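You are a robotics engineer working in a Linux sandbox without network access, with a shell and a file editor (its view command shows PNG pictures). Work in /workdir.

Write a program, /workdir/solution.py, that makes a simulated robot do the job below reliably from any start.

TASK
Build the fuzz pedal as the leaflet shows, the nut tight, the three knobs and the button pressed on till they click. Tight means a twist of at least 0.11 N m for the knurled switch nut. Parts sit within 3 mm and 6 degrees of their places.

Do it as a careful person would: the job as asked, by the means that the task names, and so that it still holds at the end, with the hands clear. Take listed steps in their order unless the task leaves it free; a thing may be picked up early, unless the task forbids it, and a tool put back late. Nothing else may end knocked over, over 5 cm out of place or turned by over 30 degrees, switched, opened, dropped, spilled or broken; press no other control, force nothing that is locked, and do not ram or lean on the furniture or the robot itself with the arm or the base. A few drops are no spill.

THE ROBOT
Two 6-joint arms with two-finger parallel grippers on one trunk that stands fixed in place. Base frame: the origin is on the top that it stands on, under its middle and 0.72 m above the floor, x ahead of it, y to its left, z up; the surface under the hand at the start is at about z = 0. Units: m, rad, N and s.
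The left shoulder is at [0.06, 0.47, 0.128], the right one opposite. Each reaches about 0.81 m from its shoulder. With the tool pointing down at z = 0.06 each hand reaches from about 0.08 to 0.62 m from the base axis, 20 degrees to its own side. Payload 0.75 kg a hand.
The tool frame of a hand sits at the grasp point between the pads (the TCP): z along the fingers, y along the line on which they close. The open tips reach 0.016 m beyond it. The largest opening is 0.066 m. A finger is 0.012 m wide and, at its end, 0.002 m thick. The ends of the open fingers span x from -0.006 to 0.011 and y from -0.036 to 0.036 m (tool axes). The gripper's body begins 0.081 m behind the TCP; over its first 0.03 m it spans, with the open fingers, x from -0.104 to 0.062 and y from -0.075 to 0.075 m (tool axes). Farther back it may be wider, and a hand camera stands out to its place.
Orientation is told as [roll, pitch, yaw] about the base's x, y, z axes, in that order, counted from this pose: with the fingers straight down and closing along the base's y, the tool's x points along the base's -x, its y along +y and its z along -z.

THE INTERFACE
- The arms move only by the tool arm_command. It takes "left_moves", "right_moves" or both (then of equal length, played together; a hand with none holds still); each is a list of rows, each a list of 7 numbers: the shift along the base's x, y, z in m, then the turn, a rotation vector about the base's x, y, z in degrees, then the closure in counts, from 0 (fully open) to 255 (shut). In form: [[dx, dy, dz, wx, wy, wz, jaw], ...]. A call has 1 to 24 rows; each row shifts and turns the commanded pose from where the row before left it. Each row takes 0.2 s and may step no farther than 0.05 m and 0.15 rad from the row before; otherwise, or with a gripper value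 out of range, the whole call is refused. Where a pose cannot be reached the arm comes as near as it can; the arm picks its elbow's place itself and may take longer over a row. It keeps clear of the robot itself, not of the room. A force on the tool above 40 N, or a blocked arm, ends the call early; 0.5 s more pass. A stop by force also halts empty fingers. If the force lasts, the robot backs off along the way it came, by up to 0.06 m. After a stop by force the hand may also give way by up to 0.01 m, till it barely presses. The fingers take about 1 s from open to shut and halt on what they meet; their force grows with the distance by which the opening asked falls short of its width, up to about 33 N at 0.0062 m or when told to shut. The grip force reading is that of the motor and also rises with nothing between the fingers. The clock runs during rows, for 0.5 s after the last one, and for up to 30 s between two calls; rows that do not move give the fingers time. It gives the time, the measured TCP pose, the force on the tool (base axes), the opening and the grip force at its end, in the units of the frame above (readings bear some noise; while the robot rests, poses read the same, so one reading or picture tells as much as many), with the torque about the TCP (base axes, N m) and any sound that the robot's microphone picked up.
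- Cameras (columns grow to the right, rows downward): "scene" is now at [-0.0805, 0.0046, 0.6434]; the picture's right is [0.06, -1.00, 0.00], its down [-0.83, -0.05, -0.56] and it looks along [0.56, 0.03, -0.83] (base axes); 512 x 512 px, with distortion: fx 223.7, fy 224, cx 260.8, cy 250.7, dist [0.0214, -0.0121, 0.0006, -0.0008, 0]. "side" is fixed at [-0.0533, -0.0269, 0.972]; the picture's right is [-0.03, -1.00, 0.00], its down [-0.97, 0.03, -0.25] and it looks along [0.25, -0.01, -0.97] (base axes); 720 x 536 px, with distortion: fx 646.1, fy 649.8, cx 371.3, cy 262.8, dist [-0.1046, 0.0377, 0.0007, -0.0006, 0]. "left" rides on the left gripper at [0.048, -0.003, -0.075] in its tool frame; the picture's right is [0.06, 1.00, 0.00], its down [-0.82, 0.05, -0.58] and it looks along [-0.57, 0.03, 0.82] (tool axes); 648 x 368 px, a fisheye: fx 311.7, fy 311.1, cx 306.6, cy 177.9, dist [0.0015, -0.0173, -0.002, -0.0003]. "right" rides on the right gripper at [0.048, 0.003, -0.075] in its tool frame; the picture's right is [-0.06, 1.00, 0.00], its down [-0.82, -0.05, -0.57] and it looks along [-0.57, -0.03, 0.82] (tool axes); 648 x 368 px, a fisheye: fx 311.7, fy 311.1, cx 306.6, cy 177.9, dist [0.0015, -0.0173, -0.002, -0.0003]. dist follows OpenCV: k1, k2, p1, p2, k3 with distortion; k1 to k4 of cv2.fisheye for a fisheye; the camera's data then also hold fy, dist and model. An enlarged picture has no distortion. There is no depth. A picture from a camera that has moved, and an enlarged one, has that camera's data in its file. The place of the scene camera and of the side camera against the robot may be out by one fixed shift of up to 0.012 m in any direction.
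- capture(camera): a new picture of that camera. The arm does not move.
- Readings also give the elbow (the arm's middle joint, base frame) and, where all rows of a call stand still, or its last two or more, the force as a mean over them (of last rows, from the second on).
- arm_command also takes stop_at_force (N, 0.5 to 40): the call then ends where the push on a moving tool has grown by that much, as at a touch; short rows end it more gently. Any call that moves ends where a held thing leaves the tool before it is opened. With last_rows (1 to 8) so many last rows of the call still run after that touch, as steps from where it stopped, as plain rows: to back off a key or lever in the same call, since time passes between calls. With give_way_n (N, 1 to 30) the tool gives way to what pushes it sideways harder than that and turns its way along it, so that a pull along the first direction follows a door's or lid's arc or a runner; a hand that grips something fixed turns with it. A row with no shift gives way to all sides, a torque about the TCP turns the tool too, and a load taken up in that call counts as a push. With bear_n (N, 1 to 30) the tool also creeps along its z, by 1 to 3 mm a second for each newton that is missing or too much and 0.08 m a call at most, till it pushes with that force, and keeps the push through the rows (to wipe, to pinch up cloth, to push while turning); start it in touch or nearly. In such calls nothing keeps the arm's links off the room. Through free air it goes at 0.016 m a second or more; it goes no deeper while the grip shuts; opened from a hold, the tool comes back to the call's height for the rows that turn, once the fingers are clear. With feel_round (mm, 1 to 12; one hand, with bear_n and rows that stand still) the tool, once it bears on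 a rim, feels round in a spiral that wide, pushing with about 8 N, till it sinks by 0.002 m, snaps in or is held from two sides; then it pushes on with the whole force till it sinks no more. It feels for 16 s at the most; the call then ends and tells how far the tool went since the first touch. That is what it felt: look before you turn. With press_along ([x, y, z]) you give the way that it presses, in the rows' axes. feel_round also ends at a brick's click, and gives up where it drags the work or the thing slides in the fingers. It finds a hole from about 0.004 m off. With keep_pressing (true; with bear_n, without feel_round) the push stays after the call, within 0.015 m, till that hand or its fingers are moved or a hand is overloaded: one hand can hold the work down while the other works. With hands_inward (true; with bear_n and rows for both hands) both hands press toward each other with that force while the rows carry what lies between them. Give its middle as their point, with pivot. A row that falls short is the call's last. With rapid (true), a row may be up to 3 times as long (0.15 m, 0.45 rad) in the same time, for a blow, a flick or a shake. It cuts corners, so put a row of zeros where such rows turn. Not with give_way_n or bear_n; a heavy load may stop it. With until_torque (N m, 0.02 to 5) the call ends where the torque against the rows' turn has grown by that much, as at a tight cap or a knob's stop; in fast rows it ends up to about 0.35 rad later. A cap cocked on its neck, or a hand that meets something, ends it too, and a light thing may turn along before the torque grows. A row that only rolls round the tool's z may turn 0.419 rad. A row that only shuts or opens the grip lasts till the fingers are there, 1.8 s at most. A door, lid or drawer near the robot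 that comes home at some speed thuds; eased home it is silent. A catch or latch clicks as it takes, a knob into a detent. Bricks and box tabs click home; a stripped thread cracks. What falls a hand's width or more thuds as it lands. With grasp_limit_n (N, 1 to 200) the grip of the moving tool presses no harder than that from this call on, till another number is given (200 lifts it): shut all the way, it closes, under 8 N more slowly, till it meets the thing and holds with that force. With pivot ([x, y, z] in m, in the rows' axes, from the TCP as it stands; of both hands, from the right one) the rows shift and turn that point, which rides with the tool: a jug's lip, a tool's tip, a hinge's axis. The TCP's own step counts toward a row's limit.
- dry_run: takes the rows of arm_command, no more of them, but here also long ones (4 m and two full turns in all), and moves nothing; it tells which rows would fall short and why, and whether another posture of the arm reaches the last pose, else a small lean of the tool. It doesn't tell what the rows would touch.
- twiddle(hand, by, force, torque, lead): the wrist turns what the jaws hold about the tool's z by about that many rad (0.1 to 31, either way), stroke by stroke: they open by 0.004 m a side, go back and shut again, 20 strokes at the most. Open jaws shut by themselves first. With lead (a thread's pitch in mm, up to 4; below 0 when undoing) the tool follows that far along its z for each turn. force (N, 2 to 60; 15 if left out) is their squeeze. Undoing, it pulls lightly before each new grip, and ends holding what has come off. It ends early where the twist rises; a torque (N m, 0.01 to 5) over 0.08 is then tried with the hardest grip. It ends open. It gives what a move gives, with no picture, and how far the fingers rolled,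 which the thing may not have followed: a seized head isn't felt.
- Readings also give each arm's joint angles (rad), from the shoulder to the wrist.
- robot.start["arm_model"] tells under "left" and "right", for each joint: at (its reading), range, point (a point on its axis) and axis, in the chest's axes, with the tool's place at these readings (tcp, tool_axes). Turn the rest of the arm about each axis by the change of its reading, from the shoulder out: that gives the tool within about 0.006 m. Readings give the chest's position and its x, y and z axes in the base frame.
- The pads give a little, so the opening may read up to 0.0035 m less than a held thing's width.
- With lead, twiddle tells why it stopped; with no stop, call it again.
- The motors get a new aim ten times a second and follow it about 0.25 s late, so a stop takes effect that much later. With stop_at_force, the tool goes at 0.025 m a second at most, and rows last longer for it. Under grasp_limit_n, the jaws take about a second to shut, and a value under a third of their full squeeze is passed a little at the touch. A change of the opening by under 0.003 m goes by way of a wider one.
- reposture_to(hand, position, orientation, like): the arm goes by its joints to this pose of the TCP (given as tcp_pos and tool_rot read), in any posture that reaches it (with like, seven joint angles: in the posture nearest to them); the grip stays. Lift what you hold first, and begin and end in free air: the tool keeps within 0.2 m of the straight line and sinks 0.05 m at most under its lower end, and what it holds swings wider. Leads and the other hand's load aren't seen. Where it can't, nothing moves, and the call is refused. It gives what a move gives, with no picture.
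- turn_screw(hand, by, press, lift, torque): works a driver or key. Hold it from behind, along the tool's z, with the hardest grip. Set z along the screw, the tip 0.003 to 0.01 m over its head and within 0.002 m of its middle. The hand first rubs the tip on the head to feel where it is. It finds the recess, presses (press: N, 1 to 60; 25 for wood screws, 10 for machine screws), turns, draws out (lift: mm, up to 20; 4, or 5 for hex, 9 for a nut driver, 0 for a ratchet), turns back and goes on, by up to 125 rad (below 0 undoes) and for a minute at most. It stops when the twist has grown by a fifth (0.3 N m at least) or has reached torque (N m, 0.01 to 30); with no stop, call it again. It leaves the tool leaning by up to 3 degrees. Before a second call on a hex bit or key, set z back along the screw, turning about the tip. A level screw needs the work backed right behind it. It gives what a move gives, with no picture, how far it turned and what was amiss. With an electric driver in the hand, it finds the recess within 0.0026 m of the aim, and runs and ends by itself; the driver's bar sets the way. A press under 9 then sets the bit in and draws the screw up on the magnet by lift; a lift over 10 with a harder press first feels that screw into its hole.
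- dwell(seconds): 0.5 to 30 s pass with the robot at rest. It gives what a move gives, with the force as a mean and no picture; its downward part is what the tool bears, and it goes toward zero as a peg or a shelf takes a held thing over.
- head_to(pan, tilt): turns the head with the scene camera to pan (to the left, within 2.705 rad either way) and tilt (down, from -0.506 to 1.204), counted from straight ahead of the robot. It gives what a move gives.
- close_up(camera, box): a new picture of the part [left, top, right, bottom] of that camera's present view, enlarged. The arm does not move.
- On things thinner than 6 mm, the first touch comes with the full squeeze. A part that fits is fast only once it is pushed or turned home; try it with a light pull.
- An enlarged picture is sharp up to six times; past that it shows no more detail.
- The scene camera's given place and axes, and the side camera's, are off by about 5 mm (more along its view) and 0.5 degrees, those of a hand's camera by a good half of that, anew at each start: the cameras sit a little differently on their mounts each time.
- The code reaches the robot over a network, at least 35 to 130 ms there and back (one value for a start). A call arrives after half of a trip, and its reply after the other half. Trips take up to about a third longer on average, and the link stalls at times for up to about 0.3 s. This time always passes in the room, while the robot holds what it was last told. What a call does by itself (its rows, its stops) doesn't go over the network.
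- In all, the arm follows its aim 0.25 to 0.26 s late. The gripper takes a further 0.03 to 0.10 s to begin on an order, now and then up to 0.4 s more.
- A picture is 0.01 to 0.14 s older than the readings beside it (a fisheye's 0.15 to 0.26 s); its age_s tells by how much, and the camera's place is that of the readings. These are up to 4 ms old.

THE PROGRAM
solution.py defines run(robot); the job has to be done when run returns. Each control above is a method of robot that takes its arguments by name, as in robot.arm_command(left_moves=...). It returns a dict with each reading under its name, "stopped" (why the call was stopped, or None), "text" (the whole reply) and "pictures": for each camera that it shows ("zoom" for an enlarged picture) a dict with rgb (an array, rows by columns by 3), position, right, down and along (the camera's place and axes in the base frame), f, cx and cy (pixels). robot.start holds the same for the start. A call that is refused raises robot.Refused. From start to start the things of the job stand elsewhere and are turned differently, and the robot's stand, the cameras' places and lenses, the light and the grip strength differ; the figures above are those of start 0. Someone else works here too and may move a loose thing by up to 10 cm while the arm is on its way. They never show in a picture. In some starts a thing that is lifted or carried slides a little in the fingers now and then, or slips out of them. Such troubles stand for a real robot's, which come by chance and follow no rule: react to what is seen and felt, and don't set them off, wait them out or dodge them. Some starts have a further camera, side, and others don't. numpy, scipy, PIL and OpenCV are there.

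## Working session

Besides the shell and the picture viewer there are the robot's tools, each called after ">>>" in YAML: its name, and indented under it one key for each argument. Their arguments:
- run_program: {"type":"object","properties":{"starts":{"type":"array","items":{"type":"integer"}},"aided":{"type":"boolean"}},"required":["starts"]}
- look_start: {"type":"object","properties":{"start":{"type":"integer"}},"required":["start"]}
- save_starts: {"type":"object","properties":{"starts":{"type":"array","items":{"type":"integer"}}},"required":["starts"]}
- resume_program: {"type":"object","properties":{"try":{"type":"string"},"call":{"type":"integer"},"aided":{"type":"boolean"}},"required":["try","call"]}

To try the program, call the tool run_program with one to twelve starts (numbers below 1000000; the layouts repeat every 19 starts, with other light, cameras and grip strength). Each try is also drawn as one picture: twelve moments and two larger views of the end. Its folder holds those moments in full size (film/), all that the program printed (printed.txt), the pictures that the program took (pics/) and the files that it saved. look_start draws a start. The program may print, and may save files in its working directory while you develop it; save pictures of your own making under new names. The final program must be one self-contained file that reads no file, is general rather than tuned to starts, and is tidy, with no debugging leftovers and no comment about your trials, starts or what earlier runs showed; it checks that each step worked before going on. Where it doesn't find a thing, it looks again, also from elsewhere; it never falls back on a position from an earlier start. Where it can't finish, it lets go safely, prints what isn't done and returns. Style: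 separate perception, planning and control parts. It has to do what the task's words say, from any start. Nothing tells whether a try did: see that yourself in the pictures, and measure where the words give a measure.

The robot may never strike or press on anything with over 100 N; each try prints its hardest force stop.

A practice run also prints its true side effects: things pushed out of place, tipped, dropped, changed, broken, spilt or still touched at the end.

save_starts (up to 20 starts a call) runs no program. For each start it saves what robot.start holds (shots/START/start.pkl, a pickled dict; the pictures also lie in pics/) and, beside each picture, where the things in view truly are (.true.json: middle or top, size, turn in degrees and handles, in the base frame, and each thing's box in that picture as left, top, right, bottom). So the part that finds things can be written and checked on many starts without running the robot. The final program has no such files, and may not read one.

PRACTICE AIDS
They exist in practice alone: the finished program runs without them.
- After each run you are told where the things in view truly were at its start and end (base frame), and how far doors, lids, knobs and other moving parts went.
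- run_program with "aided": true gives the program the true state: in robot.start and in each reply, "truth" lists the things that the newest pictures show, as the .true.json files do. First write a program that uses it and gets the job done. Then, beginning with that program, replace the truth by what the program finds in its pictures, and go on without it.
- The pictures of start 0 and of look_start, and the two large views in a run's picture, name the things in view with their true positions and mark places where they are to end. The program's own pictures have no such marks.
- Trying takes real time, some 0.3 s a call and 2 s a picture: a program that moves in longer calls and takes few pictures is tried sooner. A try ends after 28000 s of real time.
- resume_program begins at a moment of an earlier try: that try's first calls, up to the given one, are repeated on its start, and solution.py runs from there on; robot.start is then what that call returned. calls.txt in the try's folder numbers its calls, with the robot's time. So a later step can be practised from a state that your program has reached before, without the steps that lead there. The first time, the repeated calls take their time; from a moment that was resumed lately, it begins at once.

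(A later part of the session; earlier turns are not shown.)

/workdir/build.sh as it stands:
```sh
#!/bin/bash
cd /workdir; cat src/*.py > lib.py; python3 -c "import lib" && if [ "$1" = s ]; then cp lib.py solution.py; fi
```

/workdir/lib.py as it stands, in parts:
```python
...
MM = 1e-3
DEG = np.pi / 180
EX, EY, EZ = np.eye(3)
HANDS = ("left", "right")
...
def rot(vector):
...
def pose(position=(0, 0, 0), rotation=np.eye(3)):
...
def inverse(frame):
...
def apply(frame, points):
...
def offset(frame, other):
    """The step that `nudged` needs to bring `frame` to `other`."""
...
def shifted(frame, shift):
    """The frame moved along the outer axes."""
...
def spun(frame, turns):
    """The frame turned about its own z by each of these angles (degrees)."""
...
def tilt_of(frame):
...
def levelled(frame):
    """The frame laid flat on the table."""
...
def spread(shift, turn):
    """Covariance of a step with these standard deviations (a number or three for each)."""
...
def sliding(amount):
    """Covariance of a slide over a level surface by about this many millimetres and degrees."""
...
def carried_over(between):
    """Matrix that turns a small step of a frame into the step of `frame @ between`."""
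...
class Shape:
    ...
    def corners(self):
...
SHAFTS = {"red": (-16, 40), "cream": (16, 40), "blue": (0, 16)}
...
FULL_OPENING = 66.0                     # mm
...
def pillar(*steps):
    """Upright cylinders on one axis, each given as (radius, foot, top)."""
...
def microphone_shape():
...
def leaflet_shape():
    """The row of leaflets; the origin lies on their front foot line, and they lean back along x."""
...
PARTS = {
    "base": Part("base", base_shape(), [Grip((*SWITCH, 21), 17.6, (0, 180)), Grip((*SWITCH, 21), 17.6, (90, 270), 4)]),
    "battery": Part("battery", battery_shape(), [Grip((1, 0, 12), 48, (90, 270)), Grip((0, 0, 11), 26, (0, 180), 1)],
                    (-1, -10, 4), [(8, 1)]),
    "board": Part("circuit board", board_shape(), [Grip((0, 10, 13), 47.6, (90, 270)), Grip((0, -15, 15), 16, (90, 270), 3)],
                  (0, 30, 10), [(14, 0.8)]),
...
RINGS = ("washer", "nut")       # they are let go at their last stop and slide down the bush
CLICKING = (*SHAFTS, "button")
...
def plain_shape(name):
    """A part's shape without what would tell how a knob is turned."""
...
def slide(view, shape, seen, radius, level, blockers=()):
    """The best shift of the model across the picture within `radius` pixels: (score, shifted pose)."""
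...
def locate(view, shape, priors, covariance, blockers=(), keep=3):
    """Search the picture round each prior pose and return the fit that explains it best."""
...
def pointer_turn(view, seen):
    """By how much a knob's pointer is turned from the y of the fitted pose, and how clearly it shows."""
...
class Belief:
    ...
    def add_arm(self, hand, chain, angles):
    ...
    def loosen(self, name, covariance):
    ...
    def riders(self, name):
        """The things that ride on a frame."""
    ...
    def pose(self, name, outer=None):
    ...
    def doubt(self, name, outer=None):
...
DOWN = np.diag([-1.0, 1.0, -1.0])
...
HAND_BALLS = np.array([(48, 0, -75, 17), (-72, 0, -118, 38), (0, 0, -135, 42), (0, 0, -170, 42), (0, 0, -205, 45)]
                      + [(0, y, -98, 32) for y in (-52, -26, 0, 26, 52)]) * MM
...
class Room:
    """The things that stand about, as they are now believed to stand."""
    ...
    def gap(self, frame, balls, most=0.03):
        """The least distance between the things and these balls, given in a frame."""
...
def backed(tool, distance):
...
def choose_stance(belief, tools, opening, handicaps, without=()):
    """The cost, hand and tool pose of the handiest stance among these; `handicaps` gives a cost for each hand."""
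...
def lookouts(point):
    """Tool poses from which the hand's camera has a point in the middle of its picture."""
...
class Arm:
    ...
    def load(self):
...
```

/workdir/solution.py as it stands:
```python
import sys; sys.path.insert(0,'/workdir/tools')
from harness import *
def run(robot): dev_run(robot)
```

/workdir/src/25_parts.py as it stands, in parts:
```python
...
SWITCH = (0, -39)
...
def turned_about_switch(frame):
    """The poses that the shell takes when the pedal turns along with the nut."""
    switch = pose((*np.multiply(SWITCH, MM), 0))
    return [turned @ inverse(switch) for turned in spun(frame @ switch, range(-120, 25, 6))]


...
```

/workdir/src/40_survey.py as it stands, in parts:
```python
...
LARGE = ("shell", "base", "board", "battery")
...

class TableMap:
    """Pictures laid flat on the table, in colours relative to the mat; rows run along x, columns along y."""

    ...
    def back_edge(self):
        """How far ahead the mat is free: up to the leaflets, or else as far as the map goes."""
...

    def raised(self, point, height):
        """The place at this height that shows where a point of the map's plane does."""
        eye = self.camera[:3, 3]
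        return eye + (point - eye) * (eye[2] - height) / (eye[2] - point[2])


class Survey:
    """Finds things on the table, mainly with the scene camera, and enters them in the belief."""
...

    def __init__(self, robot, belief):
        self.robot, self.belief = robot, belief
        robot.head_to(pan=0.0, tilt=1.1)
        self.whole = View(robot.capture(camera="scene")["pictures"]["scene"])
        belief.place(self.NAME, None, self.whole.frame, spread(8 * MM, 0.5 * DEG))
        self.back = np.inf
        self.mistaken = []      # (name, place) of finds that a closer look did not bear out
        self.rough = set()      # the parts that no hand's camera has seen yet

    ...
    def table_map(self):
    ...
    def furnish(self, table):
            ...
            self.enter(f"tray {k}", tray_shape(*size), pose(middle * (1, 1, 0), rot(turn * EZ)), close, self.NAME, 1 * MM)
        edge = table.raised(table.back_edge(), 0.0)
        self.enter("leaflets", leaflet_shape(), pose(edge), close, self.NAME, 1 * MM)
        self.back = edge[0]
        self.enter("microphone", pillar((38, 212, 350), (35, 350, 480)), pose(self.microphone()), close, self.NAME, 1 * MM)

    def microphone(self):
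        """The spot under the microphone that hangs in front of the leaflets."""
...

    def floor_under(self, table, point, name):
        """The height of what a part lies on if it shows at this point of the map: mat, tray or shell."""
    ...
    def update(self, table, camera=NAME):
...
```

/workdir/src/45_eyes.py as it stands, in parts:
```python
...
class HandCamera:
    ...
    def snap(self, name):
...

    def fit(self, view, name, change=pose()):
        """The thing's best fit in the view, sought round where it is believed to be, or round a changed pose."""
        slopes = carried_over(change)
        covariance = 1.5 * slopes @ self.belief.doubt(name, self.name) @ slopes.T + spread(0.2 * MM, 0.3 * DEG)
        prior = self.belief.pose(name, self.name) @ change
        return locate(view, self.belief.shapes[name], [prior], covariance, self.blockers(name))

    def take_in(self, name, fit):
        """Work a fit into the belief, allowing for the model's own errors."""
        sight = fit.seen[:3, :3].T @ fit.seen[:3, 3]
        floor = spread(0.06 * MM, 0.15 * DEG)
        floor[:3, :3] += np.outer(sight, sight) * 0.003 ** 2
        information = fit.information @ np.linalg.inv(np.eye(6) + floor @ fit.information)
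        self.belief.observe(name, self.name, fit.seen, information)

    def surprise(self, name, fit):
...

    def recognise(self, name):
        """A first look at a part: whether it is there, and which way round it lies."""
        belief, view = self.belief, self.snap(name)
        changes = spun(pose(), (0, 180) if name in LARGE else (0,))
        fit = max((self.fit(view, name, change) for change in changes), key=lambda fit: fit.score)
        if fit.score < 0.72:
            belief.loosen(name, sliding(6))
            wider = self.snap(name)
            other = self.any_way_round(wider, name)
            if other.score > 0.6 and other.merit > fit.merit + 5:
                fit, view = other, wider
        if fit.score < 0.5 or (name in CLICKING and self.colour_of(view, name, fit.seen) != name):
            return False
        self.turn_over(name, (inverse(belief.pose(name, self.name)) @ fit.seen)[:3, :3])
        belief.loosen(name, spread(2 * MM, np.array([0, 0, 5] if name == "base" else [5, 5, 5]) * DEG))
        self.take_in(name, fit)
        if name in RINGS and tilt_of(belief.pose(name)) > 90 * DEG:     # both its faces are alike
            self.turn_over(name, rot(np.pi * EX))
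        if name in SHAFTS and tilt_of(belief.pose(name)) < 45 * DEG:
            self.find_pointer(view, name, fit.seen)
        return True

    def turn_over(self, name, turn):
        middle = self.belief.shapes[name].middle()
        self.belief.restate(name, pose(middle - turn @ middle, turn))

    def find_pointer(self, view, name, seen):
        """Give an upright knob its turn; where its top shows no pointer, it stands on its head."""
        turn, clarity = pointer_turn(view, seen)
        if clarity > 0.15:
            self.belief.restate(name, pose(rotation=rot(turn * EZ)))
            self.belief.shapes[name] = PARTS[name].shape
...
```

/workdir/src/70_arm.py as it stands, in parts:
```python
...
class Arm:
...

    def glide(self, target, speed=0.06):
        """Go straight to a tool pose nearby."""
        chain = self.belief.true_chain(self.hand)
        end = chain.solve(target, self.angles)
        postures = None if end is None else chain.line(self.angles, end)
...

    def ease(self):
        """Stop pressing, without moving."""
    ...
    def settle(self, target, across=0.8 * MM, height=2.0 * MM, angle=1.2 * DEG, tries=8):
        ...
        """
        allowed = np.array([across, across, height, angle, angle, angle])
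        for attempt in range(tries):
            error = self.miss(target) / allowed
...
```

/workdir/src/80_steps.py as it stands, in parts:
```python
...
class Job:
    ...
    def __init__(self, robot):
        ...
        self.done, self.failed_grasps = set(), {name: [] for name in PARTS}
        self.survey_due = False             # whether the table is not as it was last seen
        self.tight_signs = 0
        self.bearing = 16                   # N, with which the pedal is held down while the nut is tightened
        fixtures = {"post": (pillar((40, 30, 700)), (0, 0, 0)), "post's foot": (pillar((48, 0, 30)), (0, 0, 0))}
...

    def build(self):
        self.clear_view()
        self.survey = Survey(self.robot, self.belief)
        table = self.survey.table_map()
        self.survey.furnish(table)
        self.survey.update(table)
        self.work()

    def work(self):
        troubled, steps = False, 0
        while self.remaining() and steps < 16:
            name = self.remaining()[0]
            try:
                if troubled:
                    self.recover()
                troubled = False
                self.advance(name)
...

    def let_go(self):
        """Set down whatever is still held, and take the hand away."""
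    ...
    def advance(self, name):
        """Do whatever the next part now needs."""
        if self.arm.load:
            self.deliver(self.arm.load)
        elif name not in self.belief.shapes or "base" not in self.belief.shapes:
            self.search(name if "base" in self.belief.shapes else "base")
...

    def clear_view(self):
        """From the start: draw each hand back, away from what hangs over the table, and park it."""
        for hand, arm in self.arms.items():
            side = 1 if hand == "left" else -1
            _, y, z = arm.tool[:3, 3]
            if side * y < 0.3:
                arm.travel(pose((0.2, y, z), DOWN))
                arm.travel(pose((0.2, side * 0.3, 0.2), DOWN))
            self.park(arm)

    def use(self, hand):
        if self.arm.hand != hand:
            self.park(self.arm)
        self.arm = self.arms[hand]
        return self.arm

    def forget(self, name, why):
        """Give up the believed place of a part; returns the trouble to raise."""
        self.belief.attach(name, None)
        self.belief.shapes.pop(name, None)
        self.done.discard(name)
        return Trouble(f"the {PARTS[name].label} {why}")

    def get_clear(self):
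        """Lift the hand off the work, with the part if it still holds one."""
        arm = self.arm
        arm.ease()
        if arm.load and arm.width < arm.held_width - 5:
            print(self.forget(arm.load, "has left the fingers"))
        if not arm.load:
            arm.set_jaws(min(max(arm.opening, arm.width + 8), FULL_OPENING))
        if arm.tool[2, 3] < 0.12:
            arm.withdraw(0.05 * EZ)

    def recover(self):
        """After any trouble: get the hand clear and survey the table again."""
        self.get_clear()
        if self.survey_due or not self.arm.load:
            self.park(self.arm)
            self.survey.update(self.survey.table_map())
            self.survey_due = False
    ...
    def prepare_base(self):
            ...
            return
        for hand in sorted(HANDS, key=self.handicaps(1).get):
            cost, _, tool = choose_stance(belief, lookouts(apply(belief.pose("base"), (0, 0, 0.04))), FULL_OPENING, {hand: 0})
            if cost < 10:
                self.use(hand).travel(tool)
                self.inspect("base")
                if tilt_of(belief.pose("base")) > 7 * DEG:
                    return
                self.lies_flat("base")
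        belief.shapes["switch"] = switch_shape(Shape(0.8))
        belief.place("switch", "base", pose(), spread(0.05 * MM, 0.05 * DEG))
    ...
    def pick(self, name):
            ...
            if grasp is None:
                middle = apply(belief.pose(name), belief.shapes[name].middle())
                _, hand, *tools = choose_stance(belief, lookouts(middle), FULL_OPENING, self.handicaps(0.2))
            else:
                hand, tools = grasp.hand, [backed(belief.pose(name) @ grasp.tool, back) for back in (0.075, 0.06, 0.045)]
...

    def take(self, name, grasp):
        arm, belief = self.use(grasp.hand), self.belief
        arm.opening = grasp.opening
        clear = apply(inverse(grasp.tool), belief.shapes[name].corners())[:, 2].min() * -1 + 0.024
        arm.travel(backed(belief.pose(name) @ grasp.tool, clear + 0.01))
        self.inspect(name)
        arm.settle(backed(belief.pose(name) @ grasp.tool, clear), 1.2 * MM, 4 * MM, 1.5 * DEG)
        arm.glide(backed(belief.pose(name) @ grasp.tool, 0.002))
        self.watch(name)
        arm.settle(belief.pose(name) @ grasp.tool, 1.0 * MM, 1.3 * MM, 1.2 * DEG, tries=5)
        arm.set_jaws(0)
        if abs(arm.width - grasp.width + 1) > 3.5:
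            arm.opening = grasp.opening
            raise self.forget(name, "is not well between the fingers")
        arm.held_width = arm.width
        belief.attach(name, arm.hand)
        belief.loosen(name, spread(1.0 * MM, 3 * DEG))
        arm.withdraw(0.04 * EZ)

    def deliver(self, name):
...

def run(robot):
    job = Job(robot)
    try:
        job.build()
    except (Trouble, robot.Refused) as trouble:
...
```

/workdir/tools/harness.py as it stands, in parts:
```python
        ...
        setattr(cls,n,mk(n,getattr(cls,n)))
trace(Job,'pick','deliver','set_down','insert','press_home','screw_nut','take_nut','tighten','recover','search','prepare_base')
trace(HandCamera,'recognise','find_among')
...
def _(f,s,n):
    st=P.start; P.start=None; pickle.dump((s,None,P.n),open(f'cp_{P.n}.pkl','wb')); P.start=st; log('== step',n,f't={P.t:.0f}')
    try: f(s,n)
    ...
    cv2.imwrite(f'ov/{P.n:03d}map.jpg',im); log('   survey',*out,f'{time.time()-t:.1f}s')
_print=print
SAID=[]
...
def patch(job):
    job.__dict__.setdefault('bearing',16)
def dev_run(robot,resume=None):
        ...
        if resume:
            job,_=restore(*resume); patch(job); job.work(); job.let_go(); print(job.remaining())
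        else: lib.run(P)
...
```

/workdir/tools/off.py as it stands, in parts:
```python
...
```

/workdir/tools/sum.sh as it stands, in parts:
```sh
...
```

```bash
cd /workdir; python3 - <<'E'
import json,glob,pickle,numpy as np
np.set_printoptions(precision=3,suppress=True)
for s in range(11,19):
    st=pickle.load(open(f'shots/{s}/start.pkl','rb')); T={}
    for f in glob.glob(f'shots/{s}/**/*.true.json',recursive=True):
        t=json.load(open(f))
        for x in (t if isinstance(t,list) else t.get('things',t)): T[x['name']]=x
    print(s,np.array(st['left_tcp_pos']),np.array(st['right_tcp_pos']),'mic',T.get('boom microphone',{}).get('centre'),T.get('boom microphone',{}).get('yaw'),'leaf',T.get('pedal leaflet',{}).get('centre'),np.array(st['head pan, tilt']),np.array(st['pictures']['scene']['position']))
E
for d in runs/037*; do echo $d; grep -a "t=.* [lr] " $d/log.txt | head -6 | cut -c1-80 | awk 'NR==1||NR==4||NR==2'; done; cat src/20_shape.py; cat tools/t_survey.py tools/sdata.py
```

```text
11 [0.395 0.47  0.203] [ 0.279 -0.312  0.308] mic [0.43, -0.17, 0.287] 90.0 leaf None [0.117 0.97 ] [-0.08   0.009  0.644]
12 [0.318 0.153 0.236] [ 0.431 -0.215  0.241] mic [0.38, -0.12, 0.287] 90.0 leaf [0.504, 0.03, 0.133] [0.061 1.201] [-0.099  0.004  0.628]
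13 [0.344 0.075 0.24 ] [ 0.373 -0.185  0.213] mic [0.43, -0.12, 0.287] 90.0 leaf [0.554, 0.03, 0.133] [0.225 0.976] [-0.082  0.018  0.644]
14 [0.35  0.04  0.212] [ 0.463 -0.261  0.252] mic [0.38, -0.17, 0.287] 90.0 leaf [0.504, -0.02, 0.133] [-0.115  1.061] [-0.087 -0.008  0.637]
15 [ 0.288 -0.01   0.212] [ 0.339 -0.466  0.309] mic [0.48, -0.22, 0.287] 90.0 leaf [0.604, -0.07, 0.133] [-0.12   1.127] [-0.093 -0.008  0.632]
16 [0.378 0.175 0.213] [ 0.329 -0.126  0.213] mic [0.48, -0.12, 0.287] 90.0 leaf [0.604, 0.03, 0.133] [0.305 1.056] [-0.09   0.022  0.637]
17 [0.348 0.053 0.213] [ 0.444 -0.329  0.214] mic [0.38, -0.22, 0.287] 90.0 leaf [0.504, -0.07, 0.133] [0.021 0.962] [-0.079  0.002  0.645]
18 [0.336 0.106 0.253] [ 0.244 -0.154  0.214] mic [0.43, -0.22, 0.287] 90.0 leaf [0.556, -0.084, 0.133] [-0.087  1.094] [-0.09  -0.006  0.635]
runs/037_start25
[1] t=2  l 7 [-76.1   0.8   2.7]  p [199.8  89.4 271. ] F [6.2, -16.5, 8.9] Tz -
[2] t=5  l 11 [  3.8 209.4 -74.3]  p [201.4 299.7 205.7] F [5.7, -7.2, 6.1] Tz 0
[4] t=10  r 8 [-116.4   -1.     1.5]  p [ 201.3 -156.2  238.8] F [5.2, 10.5, 4.7
runs/037_start31
[1] t=2  l 8 [-134.4    0.8    1.7]  p [199.9 114.1 213.9] F [6.1, -13.4, 3.8] T
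[2] t=5  l 10 [  0.5 187.1 -17.5]  p [200.3 300.2 202.8] F [5.1, -5.9, 1.7] Tz 0
[4] t=10  r 11 [-250.5    0.1    0.6]  p [ 201.2 -172.8  215.9] F [5.6, 10.7, 3.
runs/037_start32
[1] t=2  l 8 [-134.5    0.8    1.7]  p [199.1 113.4 213.9] F [5.2, -12.2, 5.2] T
[2] t=5  l 10 [  0.4 187.4 -17.8]  p [199.  302.6 203.8] F [3.9, -5.9, 2.5] Tz -
[4] t=10  r 9 [-162.6   -0.6    0.3]  p [ 198.4 -209.   215.2] F [5.6, 9.2, 5.2]
runs/037_start33
[1] t=2  l 9 [-147.3    0.5    2.3]  p [199.9  64.2 211.2] F [5.6, -16.1, 4.4] T
[2] t=5  l 11 [ -0.2 236.6 -17.3]  p [199.8 301.1 202.7] F [4.7, -6.9, 2.2] Tz 0
[4] t=10  r 10 [-188.8   -1.7   -0.4]  p [ 199.8 -287.   257.7] F [6.5, 7.0, 4.2
runs/037_start34
[1] t=2  l 8 [-128.5  -30.7   -4.7]  p [269.5 440.7 200.5] F [9.0, -0.3, 2.8] Tz
[2] t=5  r 9 [  -1.3 -121.9 -117.2]  p [ 272.6 -438.6  200.7] F [6.9, 1.1, 3.9] 
[14] t=20  l 3 [ 4.9 -0.2 -1.4]  p [270.1 440.4 198.1] F [-5.0, 2.2, -5.7] Tz 0.
runs/037_start36
[1] t=2  l 9 [-151.1    0.2    2.7]  p [198.2  43.2 210.4] F [5.9, -17.7, 4.4] T
[2] t=6  l 12 [  0.9 257.7 -16.6]  p [198.5 302.5 205.7] F [4.9, -6.9, 2.2] Tz 0
[4] t=10  r 8 [-125.3   -2.5    0.6]  p [ 199.  -266.7  284. ] F [4.0, 5.1, 4.1]
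# ======================================================================================
# Perception: models of the parts
# ======================================================================================

class Shape:
    """Edges and solids of a part, given in millimetres in the part's own frame.

    An edge between two faces counts fully where it is an outline, and by its `crease` factor
    where both faces are in sight, since faces of one colour may differ little.
    """

    def __init__(self, spacing):
        self.spacing = spacing
        self.samples = np.zeros((0, 14))    # point, tangent, two face normals, weight, crease factor
        self.hulls, self.cones, self.outlined = [], [], []
        self.pieces = []                    # for each solid, points that span it

    def _add(self, points, tangents, faces, weight, crease):
        if weight > 0:
            vectors = [np.broadcast_to(v, points.shape) for v in (points * MM, tangents, *faces)]
            self.samples = np.vstack([self.samples, np.c_[np.hstack(vectors), np.tile((weight, crease), (len(points), 1))]])

    def _shares(self, length):
        count = max(2, int(round(length / self.spacing)))
        return (np.arange(count) + 0.5) / count

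    def line(self, start, end, faces=(EZ, -EZ), weight=1.0, crease=1.0):
        start, way = np.array(start, float), np.subtract(end, start)
        self._add(start + self._shares(np.linalg.norm(way))[:, None] * way, unit(way), faces, weight, crease)

    def rectangle(self, x, y, z, weight=1.0, crease=1.0, face=None):
        """A printed rectangle or, with `face`, the rim of a box's top or bottom."""
        corners = [(x[0], y[0], z), (x[1], y[0], z), (x[1], y[1], z), (x[0], y[1], z)]
        for k, side in enumerate((-EX, -EY, EX, EY)):
            self.line(corners[k], corners[k - 1], (EZ, EZ) if face is None else (face, side), weight, crease)

    def ring(self, x, y, z, radius, weight=1.0, crease=1.0, faces=(EZ, EZ), slope=0.0):
        """A printed ring or a hole or, with one face only, the rim of a round solid."""
        angles = 2 * np.pi * self._shares(max(2 * np.pi * radius, 12 * self.spacing))
        out = np.c_[np.cos(angles), np.sin(angles), 0 * angles]
        self._add((x, y, z) + radius * out, np.cross(EZ, out), (*faces, out - slope * EZ)[:2], weight, crease)

    def bore(self, radius):
        """A hole in the middle of the underside."""
        self.ring(0, 0, 0, radius, faces=(-EZ, -EZ))

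    def hull(self, corners):
        """A convex solid that hides things but adds no edges."""
        corners = np.array(corners, float) * MM
        self.hulls.append(np.unique(ConvexHull(corners).equations.round(7), axis=0))
        self.pieces.append(corners)

    def box(self, x, y, z, top=1.0, side=1.0, foot=1.0, crease=0.4):
        self.hull(list(itertools.product(x, y, z)))
        self.rectangle(x, y, z[1], top, crease, EZ)
        self.rectangle(x, y, z[0], foot, crease, -EZ)
        for i, j in itertools.product((0, 1), repeat=2):
            self.line((x[i], y[j], z[0]), (x[i], y[j], z[1]), ((2 * i - 1) * EX, (2 * j - 1) * EY), side, crease)

    def cone(self, x, y, z, radius, top=1.0, side=1.0, foot=1.0, crease=0.4):
        """An upright cylinder or, with two radii, the stump of a cone."""
        radius = np.broadcast_to(radius, 2)
        solid = np.array([x, y, z[0], z[1], radius[0], radius[1]]) * MM
        slope = (radius[1] - radius[0]) / (z[1] - z[0])
        self.cones.append(solid)
        self.pieces.append(np.array([(x + r * np.cos(angle), y + r * np.sin(angle), h)
                                     for r, h in zip(radius, z) for angle in np.arange(12) * np.pi / 6]) * MM)
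        self.ring(x, y, z[0], radius[0], foot, crease, [-EZ], slope)
        self.ring(x, y, z[1], radius[1], top, crease, [EZ], slope)
        if side > 0:
            self.outlined.append((solid, self._shares(z[1] - z[0]), side))

    def edges(self, eye):
        """Points, tangents and weights of all edges, with the round solids' outlines for this eye."""
        sight = eye - self.samples[:, :3]
        facing = sum((sight * self.samples[:, k:k + 3]).sum(1) > 0 for k in (6, 9))
        weights = [self.samples[:, 12] * np.where(facing == 2, self.samples[:, 13], facing)]
        points, tangents = [self.samples[:, :3]], [self.samples[:, 3:6]]
        for (x, y, z0, z1, r0, r1), shares, weight in self.outlined:
            slope, away = (r1 - r0) / (z1 - z0), np.hypot(eye[0] - x, eye[1] - y)
            cosine = (r0 + slope * (eye[2] - z0)) / max(away, 1e-9)
            if abs(cosine) < 0.95:
                for sign in (-1, 1):
                    angle = np.arctan2(eye[1] - y, eye[0] - x) + sign * np.arccos(cosine)
                    out = np.array([np.cos(angle), np.sin(angle), 0])
                    way = (r1 - r0) * out + (z1 - z0) * EZ
                    points.append(np.array([x, y, z0]) + r0 * out + shares[:, None] * way)
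                    tangents.append(np.tile(unit(way), (len(shares), 1)))
                    weights.append(np.full(len(shares), weight))
        return np.vstack(points), np.vstack(tangents), np.concatenate(weights)

    def hides(self, points, eye, margin):
        """Which points the solids, grown by the margin, hide from the eye."""
        rays = eye - points
        rays = np.where(np.abs(rays) < 1e-9, 1e-9, rays)
        hidden = np.zeros(len(points), bool)
        for planes in self.hulls:
            rate = rays @ planes[:, :3].T
            crossing = (margin - planes[:, 3] - points @ planes[:, :3].T) / np.where(rate == 0, 1e-12, rate)
            hidden |= np.where(rate < 0, crossing, 0).max(1) < np.where(rate >= 0, crossing, 1).min(1).clip(max=1)
        flat = (rays[:, :2] ** 2).sum(1)
        for x, y, z0, z1, r0, r1 in self.cones:
            near, far = (z0 - margin - points[:, 2]) / rays[:, 2], (z1 + margin - points[:, 2]) / rays[:, 2]
            enter, leave = np.maximum(np.minimum(near, far), 0), np.minimum(np.maximum(near, far), 1)
            start = points[:, :2] - (x, y)
            closest = np.clip(-(start * rays[:, :2]).sum(1) / flat, enter, leave)
            for at in (closest, enter, leave):
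                radius = r0 + (r1 - r0) * (points[:, 2] + at * rays[:, 2] - z0) / (z1 - z0) + margin
                hidden |= (enter < leave) & (np.linalg.norm(start + at[:, None] * rays[:, :2], axis=1) < radius)
        return hidden

    def distance(self, points):
        """How far each point lies outside the solids; near a corner the figure is a little low."""
        gaps = [(points @ planes[:, :3].T + planes[:, 3]).max(1) for planes in self.hulls]
        for x, y, z0, z1, r0, r1 in self.cones:
            aside = np.hypot(points[:, 0] - x, points[:, 1] - y) - max(r0, r1)
            gaps.append(np.maximum(aside, np.maximum(z0 - points[:, 2], points[:, 2] - z1)))
        return np.min(gaps, 0)

    def bounds(self):
        points = np.vstack(self.pieces)
        return points.min(0), points.max(0)

    def corners(self):
        return np.array(list(itertools.product(*zip(*self.bounds()))))

    def middle(self):
        return np.mean(self.bounds(), 0)


import sys,time; sys.path.insert(0,'/workdir/tools')
from sdata import *; from viz import *
np.set_printoptions(linewidth=200,suppress=True,precision=2)
TRUE={'base':'pedal base','battery':'block battery','board':'circuit board','shell':'pedal shell','washer':'nylon washer','nut':'knurled switch nut','button':'footswitch button','red':'red pedal knob','cream':'cream pedal knob','blue':'blue pedal knob'}
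D=load_all()
for k,(pics,T,st) in D.items():
    if sys.argv[1:] and not any(a in k for a in sys.argv[1:]): continue
    t0=time.time(); S=Survey.__new__(Survey); B=S.belief=Belief(); S.back=np.inf; S.mistaken=[]; S.rough=set()
    V=[View(p) for p in pics[1:-1]]; B.place(S.NAME,None,V[0].frame,spread(8*MM,.5*DEG)); [(B.shapes.__setitem__(n,s),B.place(n,None,pose(p),spread(1e-4,1e-4))) for n,s,p in ((FEET[2],pillar((48,0,30)),(0,0,0)),(FEET[0],pillar((115,0,20),(80,20,190)),(.06,.47,0)),(FEET[1],pillar((115,0,20),(80,20,190)),(.06,-.47,0)))]; S.picture=lambda pts:View(pics[-1])
    M=TableMap(V,V[0].frame); S.furnish(M); E={}; bad=[]; S.update(M)
    for n in LARGE+SMALL:
        if n not in B.shapes: bad.append(n+' missing'); continue
        F=B.pose(n); t=T[TRUE[n]]; E[n]=(apply(F,PARTS[n].shape.middle())-t['centre'])[:2]*1000
        if n in LARGE:
            dy=wrap(yaw_of(F)-t['yaw']*DEG)/DEG; dt=tilt_of(F)/DEG-t['tilt']
            if abs(dy)>6 or abs(dt)>10: bad.append(f'{n} yaw {dy:.0f} tilt {tilt_of(F)/DEG:.0f}/{t["tilt"]}')
    m=np.median(list(E.values()),0)
    bad+=[f'{n} {(e-m).round()}' for n,e in E.items() if np.hypot(*(e-m))>6]
    lf=T.get('pedal leaflet',T.get('pickup leaflet'))['centre'][0]-.097
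    tr=[(np.ptp(B.shapes[n].corners(),axis=0)[:2]*1000).round().astype(int).tolist() for n in B.shapes if n.startswith('tray')]
    print(k,f'{time.time()-t0:.0f}s off',m.round(),'back',round((S.back-lf)*1000-m[0]),'mic',((B.pose('microphone')[:2,3]-T['boom microphone']['centre'][:2])*1000-m).round(),tr,bad)
import sys,pickle,json,glob,os; sys.path.insert(0,'/workdir')
import numpy as np
def load_all():
    """{tag:(pics [whole,t1,t2,t3,upper], truth dict, start)}"""
    out={}
    for f in sorted(glob.glob('/workdir/runs/*/survey.pkl')):
        out[f.split('/')[-2]]=pickle.load(open(f,'rb'))
    return out
```

```bash
cd /workdir; cat tools/t_replay.py tools/t_first.py tools/ed.py; ls runs/037_start31/pics | sed -n '1,6p;200,204p'; du -sh runs; df -h . | tail -1; tools/sum.sh 037 | grep -v "^\[1[0-9]\]" | head -60
```

```text
from off import *
from t_sag import load
run,h,a,b=sys.argv[1],sys.argv[2],int(sys.argv[3]),int(sys.argv[4]); M=load(run)
first=sorted(int(p.split('cp_')[1][:-4]) for p in glob.glob(f'/workdir/runs/{run}/cp_*.pkl'))[0]
job=cp(run,first); ch=job.arms[h].chain; R=[r for r in M if r['h']==h]
T0=ch.forward(R[0]['q0']); C=pose(T0[:3,3]+.009*EZ,DOWN)
for r in R:
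    if len(r['aims']):
        A,B=ch.forward(r['a0']),ch.forward(r['aims'][-1]); C=pose(C[:3,3]+B[:3,3]-A[:3,3],B[:3,:3]@A[:3,:3].T@C[:3,:3])
    T=ch.forward(r['q1'])
    if r['stop']: C=T.copy()
    if a<=r['n']<=b and ('bear_n' not in r['o'] or 'keep_pressing' not in r['o'] or r['n']%4==0): print(r['n']+1,''.join(k[0] for k in r['o']).ljust(3),'cmd-meas',((C-T)[:3,3]*1e3).round().astype(int),(rotvec(C[:3,:3]@T[:3,:3].T)*1e3).round().astype(int),'z',round(T[2,3]*1e3),'Fz',r['F'][2],r['stop'] or '')
import sys,pickle,json,glob; sys.path.insert(0,'/workdir')
from lib import *
for s in range(19):
    d=pickle.load(open(f'/workdir/shots/{s}/start.pkl','rb')); T={}
    for f in glob.glob(f'/workdir/shots/{s}/pics/*.true.json'):
        for t in json.load(open(f))['things']: T[t['name']]=t
    B=Belief(); m=T['boom microphone']['centre']
    B.shapes['mic']=pillar((23,225,350),(20,350,470)); B.place('mic',None,pose([*m[:2],0]),np.eye(6))
    B.shapes['leaf']=leaflet_shape(); B.place('leaf',None,pose([T['pedal leaflet']['centre'][0]-.1,0,0]),np.eye(6))
    R=Room(B); out=[]
    for h,g in(('left',1),('right',-1)):
        ch=Chain(d,h); q=ch.solve(read_pose(d,h),np.array(d[h+'_joint angles'])[ch.used]); p=ch.forward(q)[:3,3]
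        gap=lambda a:min(R.gap(ch.forward(a),hand_balls(66),.2),R.gap(pose(),np.c_[np.linspace(*ch.links(a)[1][[4,2]],8),np.full(8,.045)],.2))
        res=[gap(q)]
        for way in([(0.27,g*.44,.2)],[(0.2,g*max(g*p[1],.0),p[2]),(0.2,g*.3,.2),(0.27,g*.44,.2)],[(0.2,g*max(g*p[1],.0)+g*.06,p[2]),(0.2,g*.3,.2),(0.27,g*.44,.2)]):
            a=q; G=1
            try:
                for w in way:
                    b=ch.posture(pose(w,DOWN)); G=min(G,*map(gap,ch.line(a,b))); a=b
            except Exception as e: G=np.nan
            res.append(G)
        out.append((p.round(2).tolist(),(np.array(res)*1000).round().tolist()))
    print(s,m[:2],out[1],out[0][1])
def sub(p,*pairs):
    p='/workdir/'+p; s=open(p).read()
    if isinstance(pairs[0],str): pairs=[pairs]
    for a,b in pairs:
        assert a in s,(p,a[:60]); s=s.replace(a,b)
    open(p,'w').write(s)
def between(p,a,b,new):
    p='/workdir/'+p; s=open(p).read(); i=s.index(a); j=s.index(b,i) if b else len(s); open(p,'w').write(s[:i]+new+s[j:])
000_left.json
000_left.png
000_right.json
000_right.png
000_scene.json
000_scene.png
263_zoom.png
268_zoom.json
268_zoom.png
269_zoom.json
269_zoom.png
6.2G	runs
/dev/vda        252G  7.7G   74G  10% /
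== 037_start25
== 037_start31
[4] !! moved boom microphone [0.38, -0.12, 0.287] 90.0 -> [0.38, -0.12, 0.286] 124.0
[424] True 2.1 bear 16 [ 0.5 -0.2 1.5 0. 0. -72. ]
[440] True 0.6 bear 16 [ -0.2 -0.2 1.5 0. 0. -103. ]
[467] True 2.1 bear 16 [ -0.3 0.4 0.5 0. 0. 135. ]
[481] !! moved pickup leaflet [0.504, 0.455, 0.133] -90.0 -> [0.512, 0.472, 0.133] -90.0
== 037_start32
[433] False 4.2 bear 16 [ -0.3 -0. 0.5 0. 0. 160. ]
[468] True 3.9 bear 16 [-1. -0.1 0.5 0. 0. 2. ]
[486] True 0.6 bear 16 [ 0. -0.1 0.5 0. 0. -7. ]
== 037_start33
[409] False 4.2 bear 16 [-0.7 -0.4 1.5 0. 0. 95. ]
[434] True 2.1 bear 16 [ 0.2 -0.8 0.5 0. 0. -34. ]
[454] True 0.9 bear 16 [ -0. -0.4 0.5 0. 0. -69. ]
[474] True 0.9 bear 16 [ -0. -0.4 0.5 0. 0. -92. ]
== 037_start34
[412] False 4.2 bear 16 [ -0.3 0.5 1.5 0. 0. -129. ]
[435] True 1.5 bear 16 [ 0.4 0.5 0.5 0. 0. 140. ]
[455] False 1.2 bear 16 [ -0.3 0. 0.5 0. 0. 104. ]
[475] False 0.9 bear 16 [-0.3 0. 0.5 0. 0. 90. ]
== 037_start36
[432] True 3.6 bear 16 [ 0.4 -0.1 1.5 0. 0. 167. ]
[456] True 1.8 bear 16 [ 0.1 -0.2 0.5 0. 0. 56. ]
[478] True 1.5 bear 16 [ -0.3 0.7 0.5 0. 0. -29. ]
```

```bash
cd /workdir; cat > /tmp/e.py <<'E'
import sys; sys.path.insert(0,'/workdir/tools')
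from ed import *
# --- microphone
sub('src/40_survey.py',
('''        self.back = np.inf
''',''),
('''        edge = table.raised(table.back_edge(), 0.0)
        self.enter("leaflets", leaflet_shape(), pose(edge), close, self.NAME, 1 * MM)
        self.back = edge[0]
        self.enter("microphone", pillar((38, 212, 350), (35, 350, 480)), pose(self.microphone()), close, self.NAME, 1 * MM)
''','''        edge = table.raised(table.back_edge(), 0.0)
        self.enter("leaflets", leaflet_shape(), pose(edge), close, self.NAME, 1 * MM)
        self.find_microphone([edge[0] - 0.03], 14)
'''))
between('src/40_survey.py','    def microphone(self):','    def floor_under','''    def find_microphone(self, distances, margin, least=-1):
        """Enter the microphone, which hangs about this far ahead, with so many millimetres of room round it."""
        view = self.picture([(x + more, y, z) for x in distances for more in (-0.07, 0.03) for y in (-0.35, 0.35) for z in (0.15, 0.4)])
        camera, shape = self.belief.pose(self.NAME), microphone_shape()
        tried = [slide(view, shape, inverse(camera) @ pose((x, y, 0)), 0.035 * view.f / 0.6, 0)
                 for x in distances for y in np.arange(-0.32, 0.33, 0.04)]
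        score, seen = max(tried, key=lambda entry: entry[0])
        if score > least:
            spot = along_sight(camera, apply(camera @ seen, shape.middle()), shape.middle()[2]) * (1, 1, 0)
            self.enter("microphone", pillar((24 + margin, 226 - margin, 480)), pose(spot), spread(1 * MM, 0.01 * DEG), self.NAME, 1 * MM)

''')
between('src/40_survey.py','    def raised(self, point, height):','class Survey:','''    def raised(self, point, height):
        return along_sight(self.camera, point, height)


''')
sub('src/40_survey.py','class TableMap:','''def along_sight(camera, point, height):
    """The place at this height that shows in the camera where the point does."""
    eye = camera[:3, 3]
    return eye + (point - eye) * (eye[2] - height) / (eye[2] - point[2])


class TableMap:''')
# --- recognition
between('src/45_eyes.py','    def fit(self, view, name','    def take_in','''    def fit(self, view, name, change=pose()):
        """The thing's best fit in the view, sought round where it is believed to be, or round a changed pose."""
        slopes = carried_over(change)
        covariance = 1.5 * slopes @ self.belief.doubt(name, self.name) @ slopes.T + spread(0.2 * MM, 0.3 * DEG)
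        prior = self.belief.pose(name, self.name) @ change
        return locate(view, self.belief.shapes[name], [prior], covariance, self.blockers(name))

    def fit_level(self, view, name):
        """The best fit of a part that stands level, as most do."""
        frame, covariance = self.belief.pose(name), spread(0.2 * MM, np.array([1.5, 1.5, 4]) * DEG)
        covariance[:3, :3] += 1.5 * self.belief.doubt(name, self.name)[:3, :3]
        prior = inverse(self.belief.pose(self.name)) @ shifted(levelled(frame), frame[2, 3] * EZ)
        return locate(view, self.belief.shapes[name], [prior], covariance, self.blockers(name))

''')
between('src/45_eyes.py','    def recognise(self, name):','    def turn_over','''    def recognise(self, name):
        """A first look at a part: whether it is there, and which way round it lies."""
        belief = self.belief
        belief.shapes[name] = plain_shape(name)
        view = self.snap(name)
        other = self.fit(view, name, spun(pose(), [180])[0]) if name in LARGE else self.fit_level(view, name)
        fit = max(self.fit(view, name), other, key=lambda fit: fit.merit)
        if fit.score < 0.72:
            belief.loosen(name, sliding(6))
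            wider = self.snap(name)
            other = self.any_way_round(wider, name)
            if other.score > 0.6 and other.merit > fit.merit + 5:
                fit, view = other, wider
        if fit.score < 0.5 or (name in CLICKING and self.colour_of(view, name, fit.seen) != name):
            return False
        self.turn_over(name, (inverse(belief.pose(name, self.name)) @ fit.seen)[:3, :3])
        self.allow_for_move(name, fit)
        self.take_in(name, fit)
        if name in (*RINGS, *SHAFTS) and tilt_of(belief.pose(name)) > (90 if name in RINGS else 135) * DEG:
            self.turn_over(name, rot(np.pi * EX))       # the outline is the same either way up
        if name in SHAFTS and tilt_of(belief.pose(name)) < 45 * DEG:
            self.find_pointer(view, name)
        return True

    def allow_for_move(self, name, fit):
        """Put a part that is found far from its believed place down to a move, rather than to the arm's errors."""
        shift = np.linalg.norm((self.belief.pose(name, self.name) - fit.seen)[:3, 3])
        excess = max(shift ** 2 / 3 - np.trace(self.belief.doubt(name, self.name)[:3, :3]) / 2, 0)
        self.belief.loosen(name, spread(np.sqrt(excess + (2 * MM) ** 2), np.array([0, 0, 5] if name == "base" else [5, 5, 5]) * DEG))

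''')
sub('src/45_eyes.py',('def find_pointer(self, view, name, seen):','def find_pointer(self, view, name):'),('pointer_turn(view, seen)','pointer_turn(view, self.belief.pose(name, self.name))'))
# --- arm
sub('src/70_arm.py',
('''        """Go straight to a tool pose nearby."""
        chain''','''        """Go straight to a tool pose nearby."""
        self.check_near(target, 0.15)
        chain'''),
('''    def glide(self, target''','''    def check_near(self, target, distance):
        """Short moves are not checked for clearance, so none may be long."""
        miss = self.miss(target)
        if np.linalg.norm(miss[:3]) > distance or np.linalg.norm(miss[3:]) > 40 * DEG:
            raise Trouble(f"the {self.hand} hand is far from where it should be")

    def glide(self, target'''),
('''        allowed = np.array([across, across, height, angle, angle, angle])
''','''        self.check_near(target, 0.06)
        allowed = np.array([across, across, height, angle, angle, angle])
'''),
('''    def ease(self):''','''    def edge_away(self):
        """Take the hand back or to its own side, whichever way leads best away from what is near it."""
        room, side = Room(self.belief), 1 if self.hand == "left" else -1
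        if room.gap(self.tool, HAND_BALLS) < 0.03:
            ways = [0.08 * rot(side * turn * DEG * EZ) @ EX for turn in range(180, 89, -15)]
            way = max(ways, key=lambda way: sum(room.gap(shifted(self.tool, share * way), HAND_BALLS, 0.1) for share in (0.2, 0.5, 1)))
            self.glide(shifted(self.tool, way))

    def ease(self):'''))
# --- job
between('src/80_steps.py','    def build(self):','    def let_go','''    def build(self):
        """Go on till the pedal is built or one part has taken too many steps."""
        troubles, steps, troubled = 0, 0, False
        while self.remaining() and steps < 16:
            name = self.remaining()[0]
            try:
                if troubled:
                    self.recover(troubles)
                troubled = False
                self.advance(name)
            except (Trouble, self.robot.Refused) as trouble:
                print(f"{trouble}; trying again")
                troubles, troubled = troubles + 1, True
            troubles, steps = (0, 0) if name in self.done else (troubles, steps + 1)

''')
sub('src/80_steps.py',
('''        if self.arm.load:
            self.deliver(self.arm.load)
        elif name not in''','''        if self.survey is None:
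            self.clear_view()
            self.take_stock()
        elif self.arm.load:
            self.deliver(self.arm.load)
        elif not self.has_bearings:
            self.get_bearings()
        elif name not in'''),
('''        self.survey_due = False             # whether the table is not as it was last seen
''','''        self.survey_due = False             # whether the table is not as it was last seen
        self.has_bearings = False           # whether it is known how the arms truly stand
'''),
('''    def recover(self):
        """After any trouble: get the hand clear and survey the table again."""
        self.get_clear()
        if self.survey_due or not self.arm.load:
''','''    def recover(self, troubles):
        """After any trouble: get the hand clear and survey the table again; after several, doubt everything."""
        if self.survey is None:
            return
        self.get_clear()
        if troubles % 3 == 0 and not self.arm.load:
            self.park(self.arm)
            self.take_stock()
        elif self.survey_due or not self.arm.load:
'''))
between('src/80_steps.py','    def clear_view(self):','    def use(self','''    def clear_view(self):
        """From the start: draw each hand back, away from what hangs over the table, and park it."""
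        Survey(self.robot, self.belief).find_microphone(np.arange(0.36, 0.53, 0.04), 25, least=0.12)
        for hand, arm in self.arms.items():
            side = 1 if hand == "left" else -1
            arm.edge_away()
            _, y, z = arm.tool[:3, 3]
            if side * y < 0.33:
                arm.travel(pose((0.2, side * min(side * y, 0.3), z), DOWN))
                arm.travel(pose((0.2, side * 0.3, 0.2), DOWN))
            self.park(arm)

    def take_stock(self):
        """Find the whole table anew, forgetting what was learnt of how the arms stand."""
        belief, mistaken = self.belief, self.survey.mistaken if self.survey else []
        for hand, arm in self.arms.items():
            belief.add_arm(hand, arm.chain, arm.angles)
        for name in PARTS:
            if belief.parent.get(name) is None:
                belief.shapes.pop(name, None)
        self.survey, self.has_bearings, self.survey_due = Survey(self.robot, belief, mistaken), False, False
        table = self.survey.table_map()
        self.survey.furnish(table)
        self.survey.update(table)

    def get_bearings(self):
        """Each hand looks at a large thing, which shows how the arm truly stands, provided that the thing lay still."""
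        belief, seen = self.belief, set()
        marks = [name for name in ("base", "board", "battery", "shell") if name in belief.shapes and belief.parent[name] is None]
        for hand in HANDS if marks else ():
            stances = [(*self.lookout(name, {hand: 2 * marks.index(name)}), name) for name in marks]
            cost, _, tool, name = min(stances, key=lambda entry: entry[0])
            if cost < 50:
                self.use(hand).travel(tool)
                self.look_over(name)
                seen.add(name)
        self.park(self.arm)
        self.survey.update(self.survey.table_map())
        self.has_bearings = True
        if seen & self.survey.rough:
            self.take_stock()

    def lookout(self, name, handicaps):
        """The cost, hand and tool pose of the handiest stance for a look at a part."""
        middle = apply(self.belief.pose(name), self.belief.shapes[name].middle()) + 0.012 * EZ
        return choose_stance(self.belief, lookouts(middle), FULL_OPENING, handicaps)

    def look_over(self, name):
        """Look at a large part that lies on the table, or at the pedal."""
        if name == "base" and self.belief.riders("base"):
            self.find_pedal("button")
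        else:
            self.inspect(name)
        if name == "base" and tilt_of(self.belief.pose("base")) < 7 * DEG:
            self.lies_flat("base")

''')
between('src/80_steps.py','        for hand in sorted(HANDS, key=self.handicaps(1).get):\n            cost, _, tool','        belief.shapes["switch"]','''        for hand in sorted(HANDS, key=self.handicaps(1).get):
            cost, _, tool = self.lookout("base", {hand: 0})
            if cost < 10:
                self.use(hand).travel(tool)
                self.look_over("base")
                if self.base_lies_badly():
                    return
''')
sub('src/80_steps.py',
('''                middle = apply(belief.pose(name), belief.shapes[name].middle())
                _, hand, *tools = choose_stance(belief, lookouts(middle), FULL_OPENING, self.handicaps(0.2))
''','''                _, hand, *tools = self.lookout(name, self.handicaps(0.2))
'''))
between('src/80_steps.py','    def take(self, name, grasp):','        arm.set_jaws(0)\n        if abs(arm.width - grasp','''    def take(self, name, grasp):
        arm, belief = self.use(grasp.hand), self.belief
        planned = belief.pose(name) @ grasp.tool

        def tool(back):
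            change = offset(planned, belief.pose(name) @ grasp.tool)
            if np.linalg.norm(change[:3]) > 0.025 or np.linalg.norm(change[3:]) > 25 * DEG:
                raise Trouble(f"the {PARTS[name].label} does not lie as it seemed to")
            return backed(belief.pose(name) @ grasp.tool, back)

        arm.opening = grasp.opening
        clear = 0.024 - apply(inverse(grasp.tool), belief.shapes[name].corners())[:, 2].min()
        arm.travel(tool(clear + 0.01))
        self.inspect(name)
        arm.settle(tool(clear), 1.2 * MM, 4 * MM, 1.5 * DEG)
        arm.glide(tool(0.002))
        self.watch(name)
        arm.settle(tool(0), 1.0 * MM, 1.3 * MM, 1.2 * DEG, tries=5)
''')
sub('src/40_survey.py',('def __init__(self, robot, belief):\n        self.robot, self.belief = robot, belief\n        robot.head_to','def __init__(self, robot, belief, mistaken=()):\n        self.robot, self.belief = robot, belief\n        robot.head_to'),
('self.mistaken = []      #','self.mistaken = list(mistaken)      #'),('self.rough = set()      #','self.rough = set()                  #'))
sub('tools/harness.py',('job.work()','job.build()'),("'search','prepare_base')","'search','prepare_base','take_stock','get_bearings','clear_view')"),
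("    job.__dict__.setdefault('bearing',16)","    job.__dict__.setdefault('has_bearings',True)"),
('_print=print','''@wrapm(Survey,'find_microphone')
def _(f,s,d,margin,**k):
    sc=[]; sl=lib.slide
    def slide2(*a): r=sl(*a); sc.append(r[0]); return r
    lib.slide=slide2; t=time.time()
    try: f(s,d,margin,**k)
    finally: lib.slide=sl
    B=s.belief; log('   mic',f'{max(sc):.2f} median {np.median(sc):.2f}',(B.pose('microphone')[:2,3]*1000).round() if 'microphone' in B.shapes else None,'true',P.truth.get('boom microphone',{}).get('centre'),f'{time.time()-t:.1f}s')
@wrapm(HandCamera,'fit_level')
def _(f,s,view,n):
    r=f(s,view,n); log('   level',n,f'{r.score:.2f} {r.support:.0f} merit {r.merit:.0f} tilt {tilt_of(s.belief.pose(s.name)@r.seen)/DEG:.0f}'); return r
STOP=[None]
_print=print'''),
("    st=P.start; P.start=None; pickle.dump((s,None,P.n)","    if STOP[0] and STOP[0](s,n): raise Abort\n    st=P.start; P.start=None; pickle.dump((s,None,P.n)"))
E
python3 /tmp/e.py && tools/sol.sh && sed -i 's/def run(robot): /STOP[0]=lambda j,n: j.has_bearings\ndef run(robot): /' solution.py; cat solution.py; grep -n "self.back\b" src/*
```

```text
import sys; sys.path.insert(0,'/workdir/tools')
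from harness import *
STOP[0]=lambda j,n: j.has_bearings
def run(robot): dev_run(robot)
```

```bash
cd /workdir; cat > /tmp/e.py <<'E'
import sys; sys.path.insert(0,'/workdir/tools')
from ed import *
sub('src/80_steps.py',
('if troubles % 3 == 0 and not self.arm.load:','if (troubles % 3 == 0 or not self.has_bearings) and not self.arm.load:'),
('''        if name == "base" and self.belief.riders("base"):
            self.find_pedal("button")
''','''        if name == "base" and "shell" in self.belief.riders("base"):
            self.find_pedal("button")
            self.survey.rough.discard("base")
'''))
sub('src/25_parts.py',('''    """The poses that the shell takes when the pedal turns along with the nut."""
    switch = pose((*np.multiply(SWITCH, MM), 0))
    return [turned @ inverse(switch) for turned in spun(frame @ switch, range(-120, 25, 6))]
''','''    """The poses that the shell takes when the pedal turns along with the nut, and the one end for end."""
    switch = pose((*np.multiply(SWITCH, MM), 0))
    return [turned @ inverse(switch) for turned in spun(frame @ switch, range(-120, 25, 6))] + spun(frame, [180])
'''))
E
python3 /tmp/e.py && ./build.sh; rm -rf runs/0[0-2][0-9]_start*/ov
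```

```text
(no output)
```

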